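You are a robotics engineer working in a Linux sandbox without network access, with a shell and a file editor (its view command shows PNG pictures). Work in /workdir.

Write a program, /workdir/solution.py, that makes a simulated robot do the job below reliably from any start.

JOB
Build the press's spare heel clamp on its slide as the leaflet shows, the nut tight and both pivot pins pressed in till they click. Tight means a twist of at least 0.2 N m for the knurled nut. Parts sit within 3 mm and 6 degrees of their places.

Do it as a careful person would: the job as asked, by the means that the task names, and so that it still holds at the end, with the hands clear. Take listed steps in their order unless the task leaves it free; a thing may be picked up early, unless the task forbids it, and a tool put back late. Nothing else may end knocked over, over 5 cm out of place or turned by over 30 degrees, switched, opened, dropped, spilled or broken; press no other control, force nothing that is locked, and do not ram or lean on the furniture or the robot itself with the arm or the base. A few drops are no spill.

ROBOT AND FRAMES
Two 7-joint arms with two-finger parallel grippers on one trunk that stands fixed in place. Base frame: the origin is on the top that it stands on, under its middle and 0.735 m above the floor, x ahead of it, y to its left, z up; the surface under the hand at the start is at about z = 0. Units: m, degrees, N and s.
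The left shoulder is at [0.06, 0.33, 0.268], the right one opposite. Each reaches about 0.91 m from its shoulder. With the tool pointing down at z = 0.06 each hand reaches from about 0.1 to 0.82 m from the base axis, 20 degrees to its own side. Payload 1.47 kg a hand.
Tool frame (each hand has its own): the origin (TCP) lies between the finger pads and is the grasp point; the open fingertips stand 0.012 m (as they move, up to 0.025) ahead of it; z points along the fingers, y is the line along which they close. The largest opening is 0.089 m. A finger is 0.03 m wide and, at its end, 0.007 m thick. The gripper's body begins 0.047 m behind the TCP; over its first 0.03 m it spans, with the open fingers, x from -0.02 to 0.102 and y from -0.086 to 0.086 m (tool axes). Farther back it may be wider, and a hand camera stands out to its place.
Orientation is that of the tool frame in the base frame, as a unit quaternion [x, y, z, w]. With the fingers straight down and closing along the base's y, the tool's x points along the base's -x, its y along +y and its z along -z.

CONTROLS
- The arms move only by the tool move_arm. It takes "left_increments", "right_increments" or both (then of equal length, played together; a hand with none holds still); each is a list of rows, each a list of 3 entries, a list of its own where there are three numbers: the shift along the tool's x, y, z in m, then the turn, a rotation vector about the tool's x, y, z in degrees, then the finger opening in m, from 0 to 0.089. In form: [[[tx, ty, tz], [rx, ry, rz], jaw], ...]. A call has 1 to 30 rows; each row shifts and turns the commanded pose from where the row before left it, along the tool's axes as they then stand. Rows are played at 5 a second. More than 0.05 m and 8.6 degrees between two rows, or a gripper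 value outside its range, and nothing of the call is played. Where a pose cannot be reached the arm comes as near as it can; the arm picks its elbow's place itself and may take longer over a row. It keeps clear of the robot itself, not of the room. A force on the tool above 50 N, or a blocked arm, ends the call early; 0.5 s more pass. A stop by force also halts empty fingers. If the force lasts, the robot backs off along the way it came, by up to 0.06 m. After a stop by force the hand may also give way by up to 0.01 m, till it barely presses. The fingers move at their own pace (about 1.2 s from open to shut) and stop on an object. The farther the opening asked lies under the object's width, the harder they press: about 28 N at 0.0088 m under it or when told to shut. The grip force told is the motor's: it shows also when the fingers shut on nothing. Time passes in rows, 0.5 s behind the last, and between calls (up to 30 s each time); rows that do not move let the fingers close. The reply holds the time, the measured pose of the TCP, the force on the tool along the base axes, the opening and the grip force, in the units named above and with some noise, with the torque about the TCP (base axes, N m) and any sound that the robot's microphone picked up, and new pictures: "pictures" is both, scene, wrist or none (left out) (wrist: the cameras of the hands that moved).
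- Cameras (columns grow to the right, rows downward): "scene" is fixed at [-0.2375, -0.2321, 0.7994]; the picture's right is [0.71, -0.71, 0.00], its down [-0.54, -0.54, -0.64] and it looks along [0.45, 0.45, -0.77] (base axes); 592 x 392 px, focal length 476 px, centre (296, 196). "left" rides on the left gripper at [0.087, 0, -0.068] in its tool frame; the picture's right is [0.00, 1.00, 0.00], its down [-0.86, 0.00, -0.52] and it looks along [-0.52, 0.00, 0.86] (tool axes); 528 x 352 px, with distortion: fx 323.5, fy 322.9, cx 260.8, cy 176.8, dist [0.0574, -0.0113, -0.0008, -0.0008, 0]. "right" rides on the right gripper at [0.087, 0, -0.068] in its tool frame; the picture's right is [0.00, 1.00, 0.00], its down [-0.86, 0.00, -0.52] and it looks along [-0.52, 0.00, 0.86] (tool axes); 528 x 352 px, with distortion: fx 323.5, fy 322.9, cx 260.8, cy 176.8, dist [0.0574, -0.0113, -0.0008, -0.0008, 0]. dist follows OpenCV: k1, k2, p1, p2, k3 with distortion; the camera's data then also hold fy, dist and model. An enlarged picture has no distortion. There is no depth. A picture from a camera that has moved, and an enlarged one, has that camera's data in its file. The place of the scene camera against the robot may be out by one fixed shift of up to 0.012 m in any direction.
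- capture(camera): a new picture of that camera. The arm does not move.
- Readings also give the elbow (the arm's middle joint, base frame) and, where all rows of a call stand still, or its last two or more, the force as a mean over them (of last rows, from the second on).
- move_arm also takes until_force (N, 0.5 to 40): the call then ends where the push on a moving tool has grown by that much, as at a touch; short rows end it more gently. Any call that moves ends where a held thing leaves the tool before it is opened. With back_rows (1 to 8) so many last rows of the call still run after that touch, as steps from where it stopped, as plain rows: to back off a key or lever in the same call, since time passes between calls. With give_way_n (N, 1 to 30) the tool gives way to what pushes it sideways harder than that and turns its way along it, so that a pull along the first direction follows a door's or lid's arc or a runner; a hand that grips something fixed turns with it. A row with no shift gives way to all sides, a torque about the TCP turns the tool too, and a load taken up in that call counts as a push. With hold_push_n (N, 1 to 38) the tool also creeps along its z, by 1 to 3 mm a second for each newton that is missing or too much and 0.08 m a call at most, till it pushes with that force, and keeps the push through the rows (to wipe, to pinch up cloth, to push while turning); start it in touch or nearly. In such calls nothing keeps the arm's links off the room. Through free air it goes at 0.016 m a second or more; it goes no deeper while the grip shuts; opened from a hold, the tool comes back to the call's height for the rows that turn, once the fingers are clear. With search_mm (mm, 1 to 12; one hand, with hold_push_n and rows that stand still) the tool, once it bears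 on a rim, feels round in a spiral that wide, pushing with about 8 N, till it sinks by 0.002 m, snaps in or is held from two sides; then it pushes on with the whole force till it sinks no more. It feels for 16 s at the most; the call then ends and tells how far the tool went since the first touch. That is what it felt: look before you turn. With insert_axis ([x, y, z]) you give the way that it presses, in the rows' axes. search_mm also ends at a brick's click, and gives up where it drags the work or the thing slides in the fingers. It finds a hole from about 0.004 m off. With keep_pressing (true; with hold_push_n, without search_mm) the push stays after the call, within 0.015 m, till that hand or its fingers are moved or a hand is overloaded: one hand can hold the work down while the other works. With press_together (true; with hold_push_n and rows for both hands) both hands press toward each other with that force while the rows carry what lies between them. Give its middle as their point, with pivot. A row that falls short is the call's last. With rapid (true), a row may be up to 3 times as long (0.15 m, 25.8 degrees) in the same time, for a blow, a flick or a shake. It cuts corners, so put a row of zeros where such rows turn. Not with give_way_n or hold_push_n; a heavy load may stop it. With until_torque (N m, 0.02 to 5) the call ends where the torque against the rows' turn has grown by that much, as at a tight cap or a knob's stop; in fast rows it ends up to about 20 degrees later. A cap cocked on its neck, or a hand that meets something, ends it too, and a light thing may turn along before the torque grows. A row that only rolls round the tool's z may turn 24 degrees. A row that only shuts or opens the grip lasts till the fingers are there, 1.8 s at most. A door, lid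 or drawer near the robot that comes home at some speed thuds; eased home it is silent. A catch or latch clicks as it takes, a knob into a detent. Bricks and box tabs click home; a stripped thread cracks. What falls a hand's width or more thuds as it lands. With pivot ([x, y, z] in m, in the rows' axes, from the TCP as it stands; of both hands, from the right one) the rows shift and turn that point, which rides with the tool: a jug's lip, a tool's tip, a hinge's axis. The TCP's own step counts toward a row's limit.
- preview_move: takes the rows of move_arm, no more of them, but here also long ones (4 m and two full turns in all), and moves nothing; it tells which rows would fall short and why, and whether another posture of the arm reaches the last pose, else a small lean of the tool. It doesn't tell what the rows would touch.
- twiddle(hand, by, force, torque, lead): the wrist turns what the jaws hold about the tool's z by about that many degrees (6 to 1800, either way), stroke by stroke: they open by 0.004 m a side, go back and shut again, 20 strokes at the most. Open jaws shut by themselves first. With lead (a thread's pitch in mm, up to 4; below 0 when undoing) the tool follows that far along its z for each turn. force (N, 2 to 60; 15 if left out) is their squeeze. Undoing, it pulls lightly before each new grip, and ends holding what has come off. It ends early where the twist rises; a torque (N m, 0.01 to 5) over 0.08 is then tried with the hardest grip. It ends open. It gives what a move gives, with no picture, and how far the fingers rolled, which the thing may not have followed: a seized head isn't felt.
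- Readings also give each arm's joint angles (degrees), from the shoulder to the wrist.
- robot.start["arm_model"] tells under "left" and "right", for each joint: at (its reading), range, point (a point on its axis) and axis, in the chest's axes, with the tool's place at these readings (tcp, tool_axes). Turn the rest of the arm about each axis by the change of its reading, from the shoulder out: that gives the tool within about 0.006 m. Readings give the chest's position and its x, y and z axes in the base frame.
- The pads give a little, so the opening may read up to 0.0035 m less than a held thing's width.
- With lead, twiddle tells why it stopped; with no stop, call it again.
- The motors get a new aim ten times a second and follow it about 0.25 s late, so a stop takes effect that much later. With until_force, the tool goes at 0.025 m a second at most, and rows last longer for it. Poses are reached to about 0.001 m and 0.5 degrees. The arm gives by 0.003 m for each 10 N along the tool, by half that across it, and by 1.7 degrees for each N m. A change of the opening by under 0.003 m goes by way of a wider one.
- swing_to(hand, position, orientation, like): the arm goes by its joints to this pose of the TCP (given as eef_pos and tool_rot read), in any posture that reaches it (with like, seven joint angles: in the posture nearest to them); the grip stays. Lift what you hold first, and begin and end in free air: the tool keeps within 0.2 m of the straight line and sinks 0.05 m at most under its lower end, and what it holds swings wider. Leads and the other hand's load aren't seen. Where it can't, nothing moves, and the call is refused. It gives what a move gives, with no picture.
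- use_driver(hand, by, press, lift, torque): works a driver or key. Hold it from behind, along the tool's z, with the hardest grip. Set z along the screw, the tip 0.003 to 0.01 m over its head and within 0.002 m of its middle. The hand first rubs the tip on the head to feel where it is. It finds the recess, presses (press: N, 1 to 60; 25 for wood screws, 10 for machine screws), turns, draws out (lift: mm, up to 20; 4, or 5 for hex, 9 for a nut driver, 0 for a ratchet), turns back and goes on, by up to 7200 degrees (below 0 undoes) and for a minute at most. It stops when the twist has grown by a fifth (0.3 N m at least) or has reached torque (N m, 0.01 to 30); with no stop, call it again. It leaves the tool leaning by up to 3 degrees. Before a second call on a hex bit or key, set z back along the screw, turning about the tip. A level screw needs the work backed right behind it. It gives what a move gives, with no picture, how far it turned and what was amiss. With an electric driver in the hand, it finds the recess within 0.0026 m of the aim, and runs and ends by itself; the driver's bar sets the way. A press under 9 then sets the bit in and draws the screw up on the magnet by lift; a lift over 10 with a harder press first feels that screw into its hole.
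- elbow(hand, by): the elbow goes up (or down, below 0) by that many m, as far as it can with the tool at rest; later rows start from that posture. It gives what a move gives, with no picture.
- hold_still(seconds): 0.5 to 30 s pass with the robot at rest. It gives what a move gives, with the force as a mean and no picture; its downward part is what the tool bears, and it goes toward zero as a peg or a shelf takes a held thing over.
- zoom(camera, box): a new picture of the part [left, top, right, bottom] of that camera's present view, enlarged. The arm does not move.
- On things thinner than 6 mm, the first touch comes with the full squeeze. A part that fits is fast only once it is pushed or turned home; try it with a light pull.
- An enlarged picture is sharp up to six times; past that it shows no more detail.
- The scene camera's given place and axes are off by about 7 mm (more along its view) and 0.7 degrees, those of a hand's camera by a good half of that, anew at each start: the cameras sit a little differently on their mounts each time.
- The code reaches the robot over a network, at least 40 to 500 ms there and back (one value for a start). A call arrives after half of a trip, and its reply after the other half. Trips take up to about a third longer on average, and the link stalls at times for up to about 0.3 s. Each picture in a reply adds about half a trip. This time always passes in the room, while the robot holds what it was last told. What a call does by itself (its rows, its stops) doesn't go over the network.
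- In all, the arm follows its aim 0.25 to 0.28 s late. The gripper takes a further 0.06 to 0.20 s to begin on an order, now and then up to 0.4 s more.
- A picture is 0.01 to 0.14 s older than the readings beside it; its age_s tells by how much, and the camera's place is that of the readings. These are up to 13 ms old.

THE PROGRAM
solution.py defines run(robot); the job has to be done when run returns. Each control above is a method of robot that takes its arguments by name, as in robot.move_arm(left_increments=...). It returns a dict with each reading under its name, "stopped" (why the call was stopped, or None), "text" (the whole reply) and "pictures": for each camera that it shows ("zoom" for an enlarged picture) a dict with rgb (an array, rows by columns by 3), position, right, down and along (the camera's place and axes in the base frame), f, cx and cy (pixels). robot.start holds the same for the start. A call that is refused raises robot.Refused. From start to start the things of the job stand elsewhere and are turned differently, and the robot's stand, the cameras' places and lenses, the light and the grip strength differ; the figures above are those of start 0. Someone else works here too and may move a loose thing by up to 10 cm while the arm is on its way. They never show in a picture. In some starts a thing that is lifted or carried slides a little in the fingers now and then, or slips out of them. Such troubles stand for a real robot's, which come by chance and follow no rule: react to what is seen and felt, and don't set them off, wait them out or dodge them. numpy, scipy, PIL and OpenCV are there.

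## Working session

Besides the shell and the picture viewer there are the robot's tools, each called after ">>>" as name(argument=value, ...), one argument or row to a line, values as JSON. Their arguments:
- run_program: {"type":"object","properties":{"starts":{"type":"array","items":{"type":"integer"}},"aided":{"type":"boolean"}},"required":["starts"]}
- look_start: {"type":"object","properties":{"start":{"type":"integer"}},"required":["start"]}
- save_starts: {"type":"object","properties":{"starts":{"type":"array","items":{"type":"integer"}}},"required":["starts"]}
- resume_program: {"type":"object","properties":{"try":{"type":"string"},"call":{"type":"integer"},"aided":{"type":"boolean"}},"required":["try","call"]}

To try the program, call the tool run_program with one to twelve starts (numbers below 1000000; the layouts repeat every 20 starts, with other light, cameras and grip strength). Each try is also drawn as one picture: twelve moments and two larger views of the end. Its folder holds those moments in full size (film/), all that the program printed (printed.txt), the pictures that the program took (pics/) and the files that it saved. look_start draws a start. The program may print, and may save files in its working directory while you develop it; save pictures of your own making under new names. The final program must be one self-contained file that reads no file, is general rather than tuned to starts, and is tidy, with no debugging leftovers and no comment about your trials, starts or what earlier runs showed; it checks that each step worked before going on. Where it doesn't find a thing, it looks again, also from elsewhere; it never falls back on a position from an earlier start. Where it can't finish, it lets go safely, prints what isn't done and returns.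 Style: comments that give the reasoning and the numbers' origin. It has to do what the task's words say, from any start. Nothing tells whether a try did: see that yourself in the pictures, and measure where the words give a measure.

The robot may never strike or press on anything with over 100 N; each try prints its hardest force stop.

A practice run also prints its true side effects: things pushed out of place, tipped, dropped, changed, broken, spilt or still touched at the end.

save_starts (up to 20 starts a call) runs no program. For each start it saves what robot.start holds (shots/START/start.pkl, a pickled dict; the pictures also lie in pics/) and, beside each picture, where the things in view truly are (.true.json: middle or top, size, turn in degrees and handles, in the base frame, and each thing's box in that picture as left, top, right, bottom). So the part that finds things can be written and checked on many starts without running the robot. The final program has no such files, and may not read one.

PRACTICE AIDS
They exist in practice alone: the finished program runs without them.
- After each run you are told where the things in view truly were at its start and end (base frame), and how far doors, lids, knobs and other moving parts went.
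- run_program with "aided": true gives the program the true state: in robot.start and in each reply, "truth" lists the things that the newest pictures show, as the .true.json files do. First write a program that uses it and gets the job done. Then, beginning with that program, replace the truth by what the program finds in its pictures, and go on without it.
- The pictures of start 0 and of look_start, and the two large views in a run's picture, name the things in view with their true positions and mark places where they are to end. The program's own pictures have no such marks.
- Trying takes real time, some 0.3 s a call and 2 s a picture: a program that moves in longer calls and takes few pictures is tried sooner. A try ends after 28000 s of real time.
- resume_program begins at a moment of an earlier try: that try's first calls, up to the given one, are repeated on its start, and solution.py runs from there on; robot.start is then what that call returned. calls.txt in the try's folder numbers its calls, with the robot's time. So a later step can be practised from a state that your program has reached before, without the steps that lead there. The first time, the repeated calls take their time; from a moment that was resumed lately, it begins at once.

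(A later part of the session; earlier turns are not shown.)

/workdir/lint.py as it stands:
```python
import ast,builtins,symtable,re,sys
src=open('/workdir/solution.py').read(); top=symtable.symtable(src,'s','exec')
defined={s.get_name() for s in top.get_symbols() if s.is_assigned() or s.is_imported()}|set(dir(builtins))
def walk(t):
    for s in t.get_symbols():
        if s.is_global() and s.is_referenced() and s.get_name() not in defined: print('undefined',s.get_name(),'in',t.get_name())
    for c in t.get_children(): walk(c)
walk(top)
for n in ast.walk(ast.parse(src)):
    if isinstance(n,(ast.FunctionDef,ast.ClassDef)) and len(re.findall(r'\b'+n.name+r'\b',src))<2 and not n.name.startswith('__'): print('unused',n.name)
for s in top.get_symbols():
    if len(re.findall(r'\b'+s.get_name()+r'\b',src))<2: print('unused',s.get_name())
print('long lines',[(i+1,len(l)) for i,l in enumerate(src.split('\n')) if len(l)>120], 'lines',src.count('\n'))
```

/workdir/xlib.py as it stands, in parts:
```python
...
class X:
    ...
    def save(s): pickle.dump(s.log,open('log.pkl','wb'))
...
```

>>> run_program(
  starts=[242,243,244,245,246,247,248,249,250,251],
)

```text
start 242: the program ran to its end; ended at 723 s after 351 calls; force stops 0; side effects: none; picture: runs/064_start242/film.png
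truly, at the start (base frame, m): height ring middle [0.234, -0.01, 0.006], turned -161.0 degrees; last pin middle [0.138, -0.091, 0.038], turned 161.0 degrees; heel band middle [0.215, 0.52, 0.018], turned -102.0 degrees; clamp arm middle [0.261, 0.326, 0.014], turned -91.0 degrees; clamp arm middle [0.314, 0.397, 0.014], turned -85.0 degrees; tie bar middle [0.385, -0.007, 0.005], turned -93.0 degrees; knurled nut middle [0.325, -0.041, 0.009], turned 144.0 degrees; pivot pin middle [0.155, -0.042, 0.024], turned 161.0 degrees; pivot pin middle [0.12, -0.14, 0.024], turned 161.0 degrees; heel clamp leaflet middle [0.545, 0.192, 0.133], turned -88.0 degrees; cedar heel block middle [0.292, -0.206, 0.025], turned 4.0 degrees; pin block middle [0.138, -0.091, 0.014], turned -109.0 degrees
truly, at the end (base frame, m): height ring middle [0.221, 0.135, 0.024], turned -163.0 degrees; last pin middle [0.22, 0.135, 0.04], turned 125.0 degrees; heel band middle [0.242, 0.135, 0.036], turned -90.0 degrees; clamp arm middle [0.259, 0.197, 0.032], turned -90.0 degrees; clamp arm middle [0.259, 0.072, 0.032], turned -90.0 degrees; tie bar middle [0.328, 0.135, 0.035], turned -90.0 degrees; knurled nut middle [0.291, 0.135, 0.037], turned 169.0 degrees; pivot pin middle [0.24, 0.203, 0.026], turned 147.0 degrees; pivot pin middle [0.24, 0.067, 0.026], turned 154.0 degrees; heel clamp leaflet middle [0.545, 0.192, 0.133], turned -88.0 degrees; shoe tree leaflet middle [0.519, -0.42, 0.133], turned -90.0 degrees; cedar toe block middle [0.298, -0.499, 0.026], turned -168.0 degrees; cedar side wing middle [0.194, -0.522, 0.024], turned -43.0 degrees; brass tube middle [0.214, -0.34, 0.018], turned 180.0 degrees; tube rest middle [0.195, -0.34, 0.009], turned -90.0 degrees; brass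 tube middle [0.174, -0.34, 0.018], turned 180.0 degrees
The heel clamp is built.

start 243: the program ran to its end; ended at 610 s after 311 calls; force stops 0; side effects: none; picture: runs/064_start243/film.png
truly, at the start (base frame, m): height ring middle [0.23, -0.014, 0.006], turned -144.0 degrees; last pin middle [0.128, 0.004, 0.038], turned -155.0 degrees; heel band middle [0.321, 0.497, 0.018], turned -71.0 degrees; clamp arm middle [0.244, 0.323, 0.014], turned -92.0 degrees; clamp arm middle [0.272, 0.392, 0.014], turned -92.0 degrees; tie bar middle [0.356, -0.074, 0.005], turned -94.0 degrees; knurled nut middle [0.285, -0.112, 0.009], turned 166.0 degrees; pivot pin middle [0.106, 0.051, 0.024], turned -155.0 degrees; pivot pin middle [0.15, -0.043, 0.024], turned -155.0 degrees; heel clamp leaflet middle [0.514, 0.16, 0.133], turned -89.0 degrees; pin block middle [0.128, 0.004, 0.014], turned -65.0 degrees; cedar heel block middle [0.292, -0.206, 0.025], turned 4.0 degrees
truly, at the end (base frame, m): height ring middle [0.221, 0.135, 0.024], turned -137.0 degrees; last pin middle [0.22, 0.135, 0.04], turned -153.0 degrees; heel band middle [0.242, 0.136, 0.036], turned -90.0 degrees; clamp arm middle [0.259, 0.197, 0.032], turned -90.0 degrees; clamp arm middle [0.259, 0.072, 0.032], turned -90.0 degrees; tie bar middle [0.329, 0.135, 0.035], turned -90.0 degrees; knurled nut middle [0.291, 0.135, 0.037], turned -153.0 degrees; pivot pin middle [0.24, 0.203, 0.026], turned 80.0 degrees; pivot pin middle [0.24, 0.067, 0.026], turned -157.0 degrees; heel clamp leaflet middle [0.514, 0.16, 0.133], turned -89.0 degrees; shoe tree leaflet middle [0.519, -0.42, 0.133], turned -90.0 degrees; cedar toe block middle [0.298, -0.499, 0.026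], turned -168.0 degrees; cedar side wing middle [0.194, -0.522, 0.024], turned -43.0 degrees; brass tube middle [0.214, -0.34, 0.018], turned 180.0 degrees; tube rest middle [0.195, -0.34, 0.009], turned -90.0 degrees; brass tube middle [0.174, -0.34, 0.018], turned 180.0 degrees
The heel clamp is built.

start 244: the program ran to its end; ended at 831 s after 386 calls; force stops 0; side effects: none; picture: runs/064_start244/film.png
truly, at the start (base frame, m): height ring middle [0.374, -0.276, 0.006], turned -153.0 degrees; last pin middle [0.28, -0.356, 0.038], turned -135.0 degrees; heel band middle [0.157, 0.157, 0.018], turned -21.0 degrees; clamp arm middle [0.242, 0.018, 0.014], turned -53.0 degrees; clamp arm middle [0.104, -0.104, 0.014], turned -42.0 degrees; tie bar middle [0.501, -0.137, 0.005], turned -22.0 degrees; knurled nut middle [0.456, -0.343, 0.009], turned -121.0 degrees; pivot pin middle [0.317, -0.393, 0.024], turned -135.0 degrees; heel clamp leaflet middle [0.582, 0.012, 0.133], turned -49.0 degrees; brass tube middle [0.576, -0.541, 0.018], turned -135.0 degrees; cedar heel block middle [0.564, -0.363, 0.025], turned 49.0 degrees; brass tube middle [0.604, -0.513, 0.018], turned -135.0 degrees; tube rest middle [0.591, -0.527, 0.009], turned -45.0 degrees; pin block middle [0.28, -0.356, 0.014], turned -45.0 degrees; cedar side wing middle [0.718, -0.656, 0.024], turned 2.0 degrees
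truly, at the end (base frame, m): height ring middle [0.272, -0.173, 0.024], turned -138.0 degrees; last pin middle [0.272, -0.173, 0.04], turned -123.0 degrees; heel band middle [0.289, -0.157, 0.036], turned -45.0 degrees; clamp arm middle [0.255, -0.102, 0.032], turned -45.0 degrees; clamp arm middle [0.343, -0.19, 0.032], turned -45.0 degrees; tie bar middle [0.348, -0.096, 0.035], turned -45.0 degrees; knurled nut middle [0.322, -0.123, 0.037], turned -104.0 degrees; pivot pin middle [0.238, -0.111, 0.026], turned -68.0 degrees; pivot pin middle [0.335, -0.207, 0.026], turned -149.0 degrees; heel clamp leaflet middle [0.582, 0.012, 0.133], turned -49.0 degrees
The heel clamp is built.

start 245: the program ran to its end; ended at 675 s after 342 calls; force stops 0; side effects: none; picture: runs/064_start245/film.png
truly, at the start (base frame, m): height ring middle [0.242, -0.045, 0.006], turned -159.0 degrees; last pin middle [0.122, -0.061, 0.038], turned 175.0 degrees; heel band middle [0.268, 0.478, 0.018], turned -100.0 degrees; clamp arm middle [0.324, 0.311, 0.014], turned -92.0 degrees; clamp arm middle [0.223, 0.382, 0.014], turned -85.0 degrees; tie bar middle [0.392, 0.039, 0.005], turned -89.0 degrees; knurled nut middle [0.305, -0.119, 0.009], turned 147.0 degrees; pivot pin middle [0.127, -0.009, 0.024], turned 175.0 degrees; pivot pin middle [0.117, -0.113, 0.024], turned 175.0 degrees; heel clamp leaflet middle [0.559, 0.065, 0.133], turned -98.0 degrees; cedar heel block middle [0.292, -0.206, 0.025], turned 4.0 degrees
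truly, at the end (base frame, m): height ring middle [0.22, 0.135, 0.024], turned -151.0 degrees; last pin middle [0.22, 0.135, 0.04], turned 171.0 degrees; heel band middle [0.242, 0.135, 0.036], turned -90.0 degrees; clamp arm middle [0.259, 0.198, 0.032], turned -90.0 degrees; clamp arm middle [0.258, 0.073, 0.032], turned -90.0 degrees; tie bar middle [0.328, 0.136, 0.035], turned -91.0 degrees; knurled nut middle [0.291, 0.135, 0.037], turned 175.0 degrees; pivot pin middle [0.24, 0.203, 0.026], turned 96.0 degrees; pivot pin middle [0.24, 0.067, 0.026], turned 173.0 degrees; shoe tree leaflet middle [0.519, -0.42, 0.133], turned -90.0 degrees; heel clamp leaflet middle [0.559, 0.065, 0.133], turned -98.0 degrees; cedar toe block middle [0.298, -0.499, 0.026], turned -168.0 degrees; cedar side wing middle [0.194, -0.522, 0.024], turned -43.0 degrees; brass tube middle [0.214, -0.34, 0.018], turned 180.0 degrees; tube rest middle [0.195, -0.34, 0.009], turned -90.0 degrees; brass tube middle [0.174, -0.34, 0.018], turned 180.0 degrees
height ring: the fingers did not shut on it
The heel clamp is built.

start 246: the program ran to its end; ended at 769 s after 326 calls; force stops 0; side effects: none; picture: runs/064_start246/film.png
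truly, at the start (base frame, m): height ring middle [0.243, -0.513, 0.006], turned 176.0 degrees; last pin middle [0.09, -0.537, 0.038], turned 161.0 degrees; heel band middle [0.159, 0.009, 0.018], turned -114.0 degrees; clamp arm middle [0.152, -0.194, 0.014], turned -85.0 degrees; clamp arm middle [0.177, -0.1, 0.014], turned -89.0 degrees; tie bar middle [0.344, -0.572, 0.005], turned -73.0 degrees; knurled nut middle [0.186, -0.555, 0.009], turned -170.0 degrees; pivot pin middle [0.107, -0.488, 0.024], turned 161.0 degrees; pivot pin middle [0.073, -0.586, 0.024], turned 161.0 degrees; brass tube middle [0.174, -0.84, 0.018], turned 180.0 degrees; brass tube middle [0.214, -0.84, 0.018], turned 180.0 degrees; tube rest middle [0.195, -0.84, 0.009], turned -90.0 degrees; pin block middle [0.09, -0.537, 0.014], turned -109.0 degrees; cedar heel block middle [0.292, -0.706, 0.025], turned 4.0 degrees; cedar side wing middle [0.194, -1.021, 0.024], turned -43.0 degrees; heel clamp leaflet middle [0.539, -0.356, 0.133], turned -98.0 degrees
truly, at the end (base frame, m): height ring middle [0.221, -0.365, 0.024], turned -150.0 degrees; last pin middle [0.22, -0.365, 0.04], turned -126.0 degrees; heel band middle [0.242, -0.365, 0.036], turned -90.0 degrees; clamp arm middle [0.259, -0.303, 0.032], turned -90.0 degrees; clamp arm middle [0.259, -0.428, 0.032], turned -91.0 degrees; tie bar middle [0.329, -0.366, 0.035], turned -90.0 degrees; knurled nut middle [0.291, -0.365, 0.037], turned -117.0 degrees; pivot pin middle [0.24, -0.297, 0.026], turned -71.0 degrees; pivot pin middle [0.24, -0.433, 0.026], turned -170.0 degrees; brass tube middle [0.174, -0.84, 0.018], turned 180.0 degrees; pin block middle [0.09, -0.537, 0.014], turned -109.0 degrees; tube rest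 middle [0.195, -0.84, 0.009], turned -90.0 degrees; brass tube middle [0.214, -0.84, 0.018], turned 180.0 degrees; cedar heel block middle [0.292, -0.706, 0.025], turned 4.0 degrees
knurled nut: the fingers did not shut on it
The heel clamp is built.

start 247: the program ran to its end; ended at 794 s after 396 calls; force stops 0; side effects: none; picture: runs/064_start247/film.png
truly, at the start (base frame, m): height ring middle [0.495, 0.437, 0.006], turned -67.0 degrees; last pin middle [0.59, 0.325, 0.038], turned -79.0 degrees; heel band middle [0.19, -0.029, 0.018], turned 56.0 degrees; clamp arm middle [0.263, 0.174, 0.014], turned 53.0 degrees; clamp arm middle [0.178, 0.131, 0.014], turned 34.0 degrees; tie bar middle [0.371, 0.494, 0.005], turned 21.0 degrees; knurled nut middle [0.422, 0.43, 0.009], turned -33.0 degrees; pivot pin middle [0.539, 0.315, 0.024], turned -79.0 degrees; pivot pin middle [0.641, 0.335, 0.024], turned -79.0 degrees; heel clamp leaflet middle [0.215, 0.59, 0.133], turned 47.0 degrees; cedar heel block middle [0.575, 0.564, 0.025], turned 139.0 degrees; pin block middle [0.59, 0.325, 0.014], turned 11.0 degrees
truly, at the end (base frame, m): height ring middle [0.386, 0.272, 0.024], turned -73.0 degrees; last pin middle [0.385, 0.273, 0.04], turned -78.0 degrees; heel band middle [0.368, 0.289, 0.036], turned 45.0 degrees; clamp arm middle [0.314, 0.256, 0.032], turned 45.0 degrees; clamp arm middle [0.402, 0.344, 0.032], turned 45.0 degrees; tie bar middle [0.309, 0.349, 0.035], turned 45.0 degrees; knurled nut middle [0.335, 0.323, 0.037], turned -121.0 degrees; pivot pin middle [0.419, 0.335, 0.026], turned -38.0 degrees; pivot pin middle [0.323, 0.238, 0.026], turned -68.0 degrees; heel clamp leaflet middle [0.215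, 0.59, 0.133], turned 47.0 degrees; shoe care box middle [0.282, -0.517, 0.015], turned 135.0 degrees; blue polish tin middle [0.579, -0.616, 0.015], turned 132.0 degrees; shoe tree leaflet middle [0.566, 0.876, 0.133], turned 45.0 degrees; black polish tin middle [0.512, -0.697, 0.015], turned 122.0 degrees
tie bar: it slipped out of the fingers
tie bar: neither hand can get hold of it
The heel clamp is built.

start 248: the program ran to its end; ended at 638 s after 313 calls; force stops 0; side effects: none; picture: runs/064_start248/film.png
truly, at the start (base frame, m): height ring middle [0.279, -0.502, 0.006], turned 178.0 degrees; last pin middle [0.134, -0.566, 0.038], turned -160.0 degrees; heel band middle [0.17, -0.015, 0.018], turned -97.0 degrees; clamp arm middle [0.291, -0.218, 0.014], turned -104.0 degrees; clamp arm middle [0.173, -0.112, 0.014], turned -81.0 degrees; tie bar middle [0.368, -0.537, 0.005], turned -105.0 degrees; knurled nut middle [0.294, -0.603, 0.009], turned -159.0 degrees; pivot pin middle [0.117, -0.517, 0.024], turned -160.0 degrees; pivot pin middle [0.152, -0.615, 0.024], turned -160.0 degrees; brass tube middle [0.174, -0.84, 0.018], turned 180.0 degrees; brass tube middle [0.214, -0.84, 0.018], turned 180.0 degrees; pin block middle [0.134, -0.566, 0.014], turned -70.0 degrees; tube rest middle [0.195, -0.84, 0.009], turned -90.0 degrees; cedar heel block middle [0.292, -0.706, 0.025], turned 4.0 degrees; heel clamp leaflet middle [0.529, -0.313, 0.133], turned -87.0 degrees; cedar side wing middle [0.194, -1.021, 0.024], turned -43.0 degrees
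truly, at the end (base frame, m): height ring middle [0.22, -0.364, 0.024], turned -119.0 degrees; last pin middle [0.22, -0.365, 0.04], turned -103.0 degrees; heel band middle [0.242, -0.364, 0.036], turned -90.0 degrees; clamp arm middle [0.258, -0.302, 0.032], turned -90.0 degrees; clamp arm middle [0.258, -0.427, 0.032], turned -90.0 degrees; tie bar middle [0.327, -0.364, 0.035], turned -90.0 degrees; knurled nut middle [0.291, -0.365, 0.037], turned -137.0 degrees; pivot pin middle [0.24, -0.297, 0.026], turned -37.0 degrees; brass tube middle [0.174, -0.84, 0.018], turned 180.0 degrees; pin block middle [0.136, -0.566, 0.014], turned -70.0 degrees; tube rest middle [0.195, -0.84, 0.009], turned -90.0 degrees; brass tube middle [0.214, -0.84, 0.018], turned 180.0 degrees; cedar heel block middle [0.292, -0.706, 0.025], turned 4.0 degrees
The heel clamp is built.

start 249: the program ran to its end; ended at 841 s after 370 calls; force stops 0; side effects: none; picture: runs/064_start249/film.png
truly, at the start (base frame, m): height ring middle [0.275, -0.062, 0.006], turned 180.0 degrees; last pin middle [0.108, -0.104, 0.038], turned -156.0 degrees; heel band middle [0.297, 0.437, 0.018], turned -96.0 degrees; clamp arm middle [0.124, 0.223, 0.014], turned -75.0 degrees; clamp arm middle [0.315, 0.331, 0.014], turned -77.0 degrees; tie bar middle [0.38, -0.065, 0.005], turned -99.0 degrees; knurled nut middle [0.277, -0.125, 0.009], turned 162.0 degrees; pivot pin middle [0.087, -0.057, 0.024], turned -156.0 degrees; pivot pin middle [0.129, -0.152, 0.024], turned -156.0 degrees; heel clamp leaflet middle [0.56, -0.006, 0.133], turned -79.0 degrees; cedar heel block middle [0.292, -0.256, 0.025], turned 4.0 degrees; pin block middle [0.108, -0.104,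 0.014], turned -66.0 degrees
truly, at the end (base frame, m): height ring middle [0.22, 0.084, 0.024], turned -173.0 degrees; last pin middle [0.22, 0.085, 0.04], turned -157.0 degrees; heel band middle [0.244, 0.084, 0.036], turned -90.0 degrees; clamp arm middle [0.259, 0.148, 0.032], turned -90.0 degrees; clamp arm middle [0.258, 0.022, 0.032], turned -89.0 degrees; tie bar middle [0.328, 0.086, 0.035], turned -91.0 degrees; knurled nut middle [0.291, 0.085, 0.037], turned 111.0 degrees; pivot pin middle [0.24, 0.017, 0.026], turned 167.0 degrees; pivot pin middle [0.24, 0.153, 0.026], turned 100.0 degrees; shoe tree leaflet middle [0.519, -0.47, 0.133], turned -90.0 degrees; cedar toe block middle [0.298, -0.549, 0.026], turned -168.0 degrees; cedar side wing middle [0.194, -0.572, 0.024], turned -43.0 degrees; brass tube middle [0.214, -0.39, 0.018], turned 180.0 degrees; tube rest middle [0.195, -0.39, 0.009], turned -90.0 degrees; brass tube middle [0.174, -0.39, 0.018], turned 180.0 degrees; cedar heel block middle [0.292, -0.256, 0.025], turned 4.0 degrees
red arm: it lay awkwardly and had to be moved first
tie bar: the fingers did not shut on it
The heel clamp is built.

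start 250: the program ran to its end; ended at 815 s after 391 calls; force stops 0; side effects: none; picture: runs/064_start250/film.png
truly, at the start (base frame, m): height ring middle [0.247, -0.011, 0.006], turned 161.0 degrees; last pin middle [0.128, -0.008, 0.038], turned -157.0 degrees; heel band middle [0.337, 0.518, 0.018], turned -80.0 degrees; clamp arm middle [0.281, 0.309, 0.014], turned -103.0 degrees; clamp arm middle [0.302, 0.398, 0.014], turned -85.0 degrees; tie bar middle [0.319, -0.069, 0.005], turned -85.0 degrees; knurled nut middle [0.268, -0.074, 0.009], turned -163.0 degrees; pivot pin middle [0.107, 0.04, 0.024], turned -157.0 degrees; pivot pin middle [0.148, -0.056, 0.024], turned -157.0 degrees; heel clamp leaflet middle [0.563, 0.094, 0.133], turned -72.0 degrees; cedar heel block middle [0.292, -0.206, 0.025], turned 4.0 degrees; pin block middle [0.128, -0.008, 0.014], turned -67.0 degrees
truly, at the end (base frame, m): height ring middle [0.22, 0.134, 0.024], turned 156.0 degrees; last pin middle [0.22, 0.135, 0.04], turned -165.0 degrees; heel band middle [0.243, 0.134, 0.036], turned -90.0 degrees; clamp arm middle [0.258, 0.198, 0.032], turned -89.0 degrees; clamp arm middle [0.259, 0.072, 0.032], turned -89.0 degrees; tie bar middle [0.328, 0.136, 0.035], turned -90.0 degrees; knurled nut middle [0.291, 0.135, 0.037], turned -163.0 degrees; pivot pin middle [0.24, 0.203, 0.026], turned 100.0 degrees; pivot pin middle [0.24, 0.067, 0.026], turned -153.0 degrees; shoe tree leaflet middle [0.519, -0.42, 0.133], turned -90.0 degrees; heel clamp leaflet middle [0.563, 0.094, 0.133], turned -72.0 degrees; cedar toe block middle [0.298, -0.499, 0.026], turned -168.0 degrees; cedar side wing middle [0.194, -0.522, 0.024], turned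 -43.0 degrees; brass tube middle [0.214, -0.34, 0.018], turned 180.0 degrees; tube rest middle [0.195, -0.34, 0.009], turned -90.0 degrees; brass tube middle [0.174, -0.34, 0.018], turned 180.0 degrees
tie bar: the fingers did not shut on it
The heel clamp is built.

start 251: the program ran to its end; ended at 681 s after 330 calls; force stops 0; side effects: none; picture: runs/064_start251/film.png
truly, at the start (base frame, m): height ring middle [0.212, -0.537, 0.006], turned 163.0 degrees; last pin middle [0.125, -0.495, 0.038], turned -158.0 degrees; heel band middle [0.14, -0.038, 0.018], turned -84.0 degrees; clamp arm middle [0.155, -0.218, 0.014], turned -79.0 degrees; clamp arm middle [0.308, -0.144, 0.014], turned -88.0 degrees; tie bar middle [0.361, -0.574, 0.005], turned -114.0 degrees; knurled nut middle [0.267, -0.572, 0.009], turned 162.0 degrees; pivot pin middle [0.106, -0.447, 0.024], turned -158.0 degrees; pivot pin middle [0.145, -0.543, 0.024], turned -158.0 degrees; heel clamp leaflet middle [0.552, -0.257, 0.133], turned -76.0 degrees; brass tube middle [0.174, -0.84, 0.018], turned 180.0 degrees; brass tube middle [0.214, -0.84, 0.018], turned 180.0 degrees; tube rest middle [0.195, -0.84, 0.009], turned -90.0 degrees; cedar heel block middle [0.292, -0.706, 0.025], turned 4.0 degrees; pin block middle [0.125, -0.495, 0.014], turned -68.0 degrees
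truly, at the end (base frame, m): height ring middle [0.219, -0.364, 0.024], turned 167.0 degrees; last pin middle [0.219, -0.365, 0.04], turned -111.0 degrees; heel band middle [0.242, -0.364, 0.036], turned -90.0 degrees; clamp arm middle [0.259, -0.302, 0.032], turned -90.0 degrees; clamp arm middle [0.259, -0.428, 0.032], turned -90.0 degrees; tie bar middle [0.328, -0.364, 0.035], turned -90.0 degrees; knurled nut middle [0.291, -0.365, 0.037], turned 174.0 degrees; pivot pin middle [0.24, -0.297, 0.026], turned -152.0 degrees; pivot pin middle [0.24, -0.433, 0.026], turned -140.0 degrees; brass tube middle [0.174, -0.84, 0.018], turned 180.0 degrees; tube rest middle [0.195, -0.84, 0.009], turned -90.0 degrees; brass tube middle [0.214, -0.84, 0.018], turned 180.0 degrees; pin block middle [0.127, -0.494, 0.014], turned -68.0 degrees; cedar heel block middle [0.292, -0.706, 0.025], turned 4.0 degrees
knurled nut: the fingers did not shut on it
The heel clamp is built.
```

```bash
cd /workdir && cmp solution.py runs/064_start251/solution.py && cmp solution.py runs/063_start232/solution.py && echo same && python3 lint.py; grep -n -E "open\(|pickle|truth|#D" solution.py; grep -h -E "^[a-z' ]+: " runs/06[34]_start*/printed.txt | grep -v truly | sed -E 's/^[^:]*: //' | sort | uniq -c; python3 - <<'EOF'
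import glob
from PIL import Image
fs=sorted(glob.glob('runs/064_start248/pics/*_zoom.png'))
sel=[fs[-10],fs[-3],fs[-2]]
ims=[Image.open(f).convert('RGB').resize((528,352)) for f in sel]
o=Image.new('RGB',(528*3,352))
for k,i in enumerate(ims): o.paste(i,(528*k,0))
o.save('pics/end248.png')
EOF
```

```text
same
long lines [] lines 1938
      2 it lay awkwardly and had to be moved first
      5 it slipped out of the fingers
      1 neither hand can get hold of it
      1 the fingers did not get down to it
      6 the fingers did not shut on it
```

View /workdir/pics/end248.png

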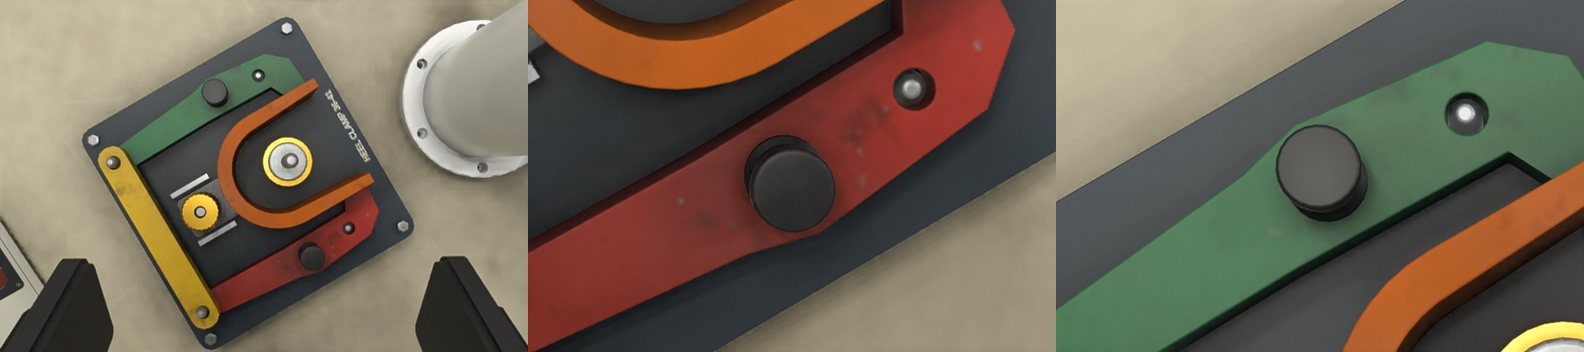

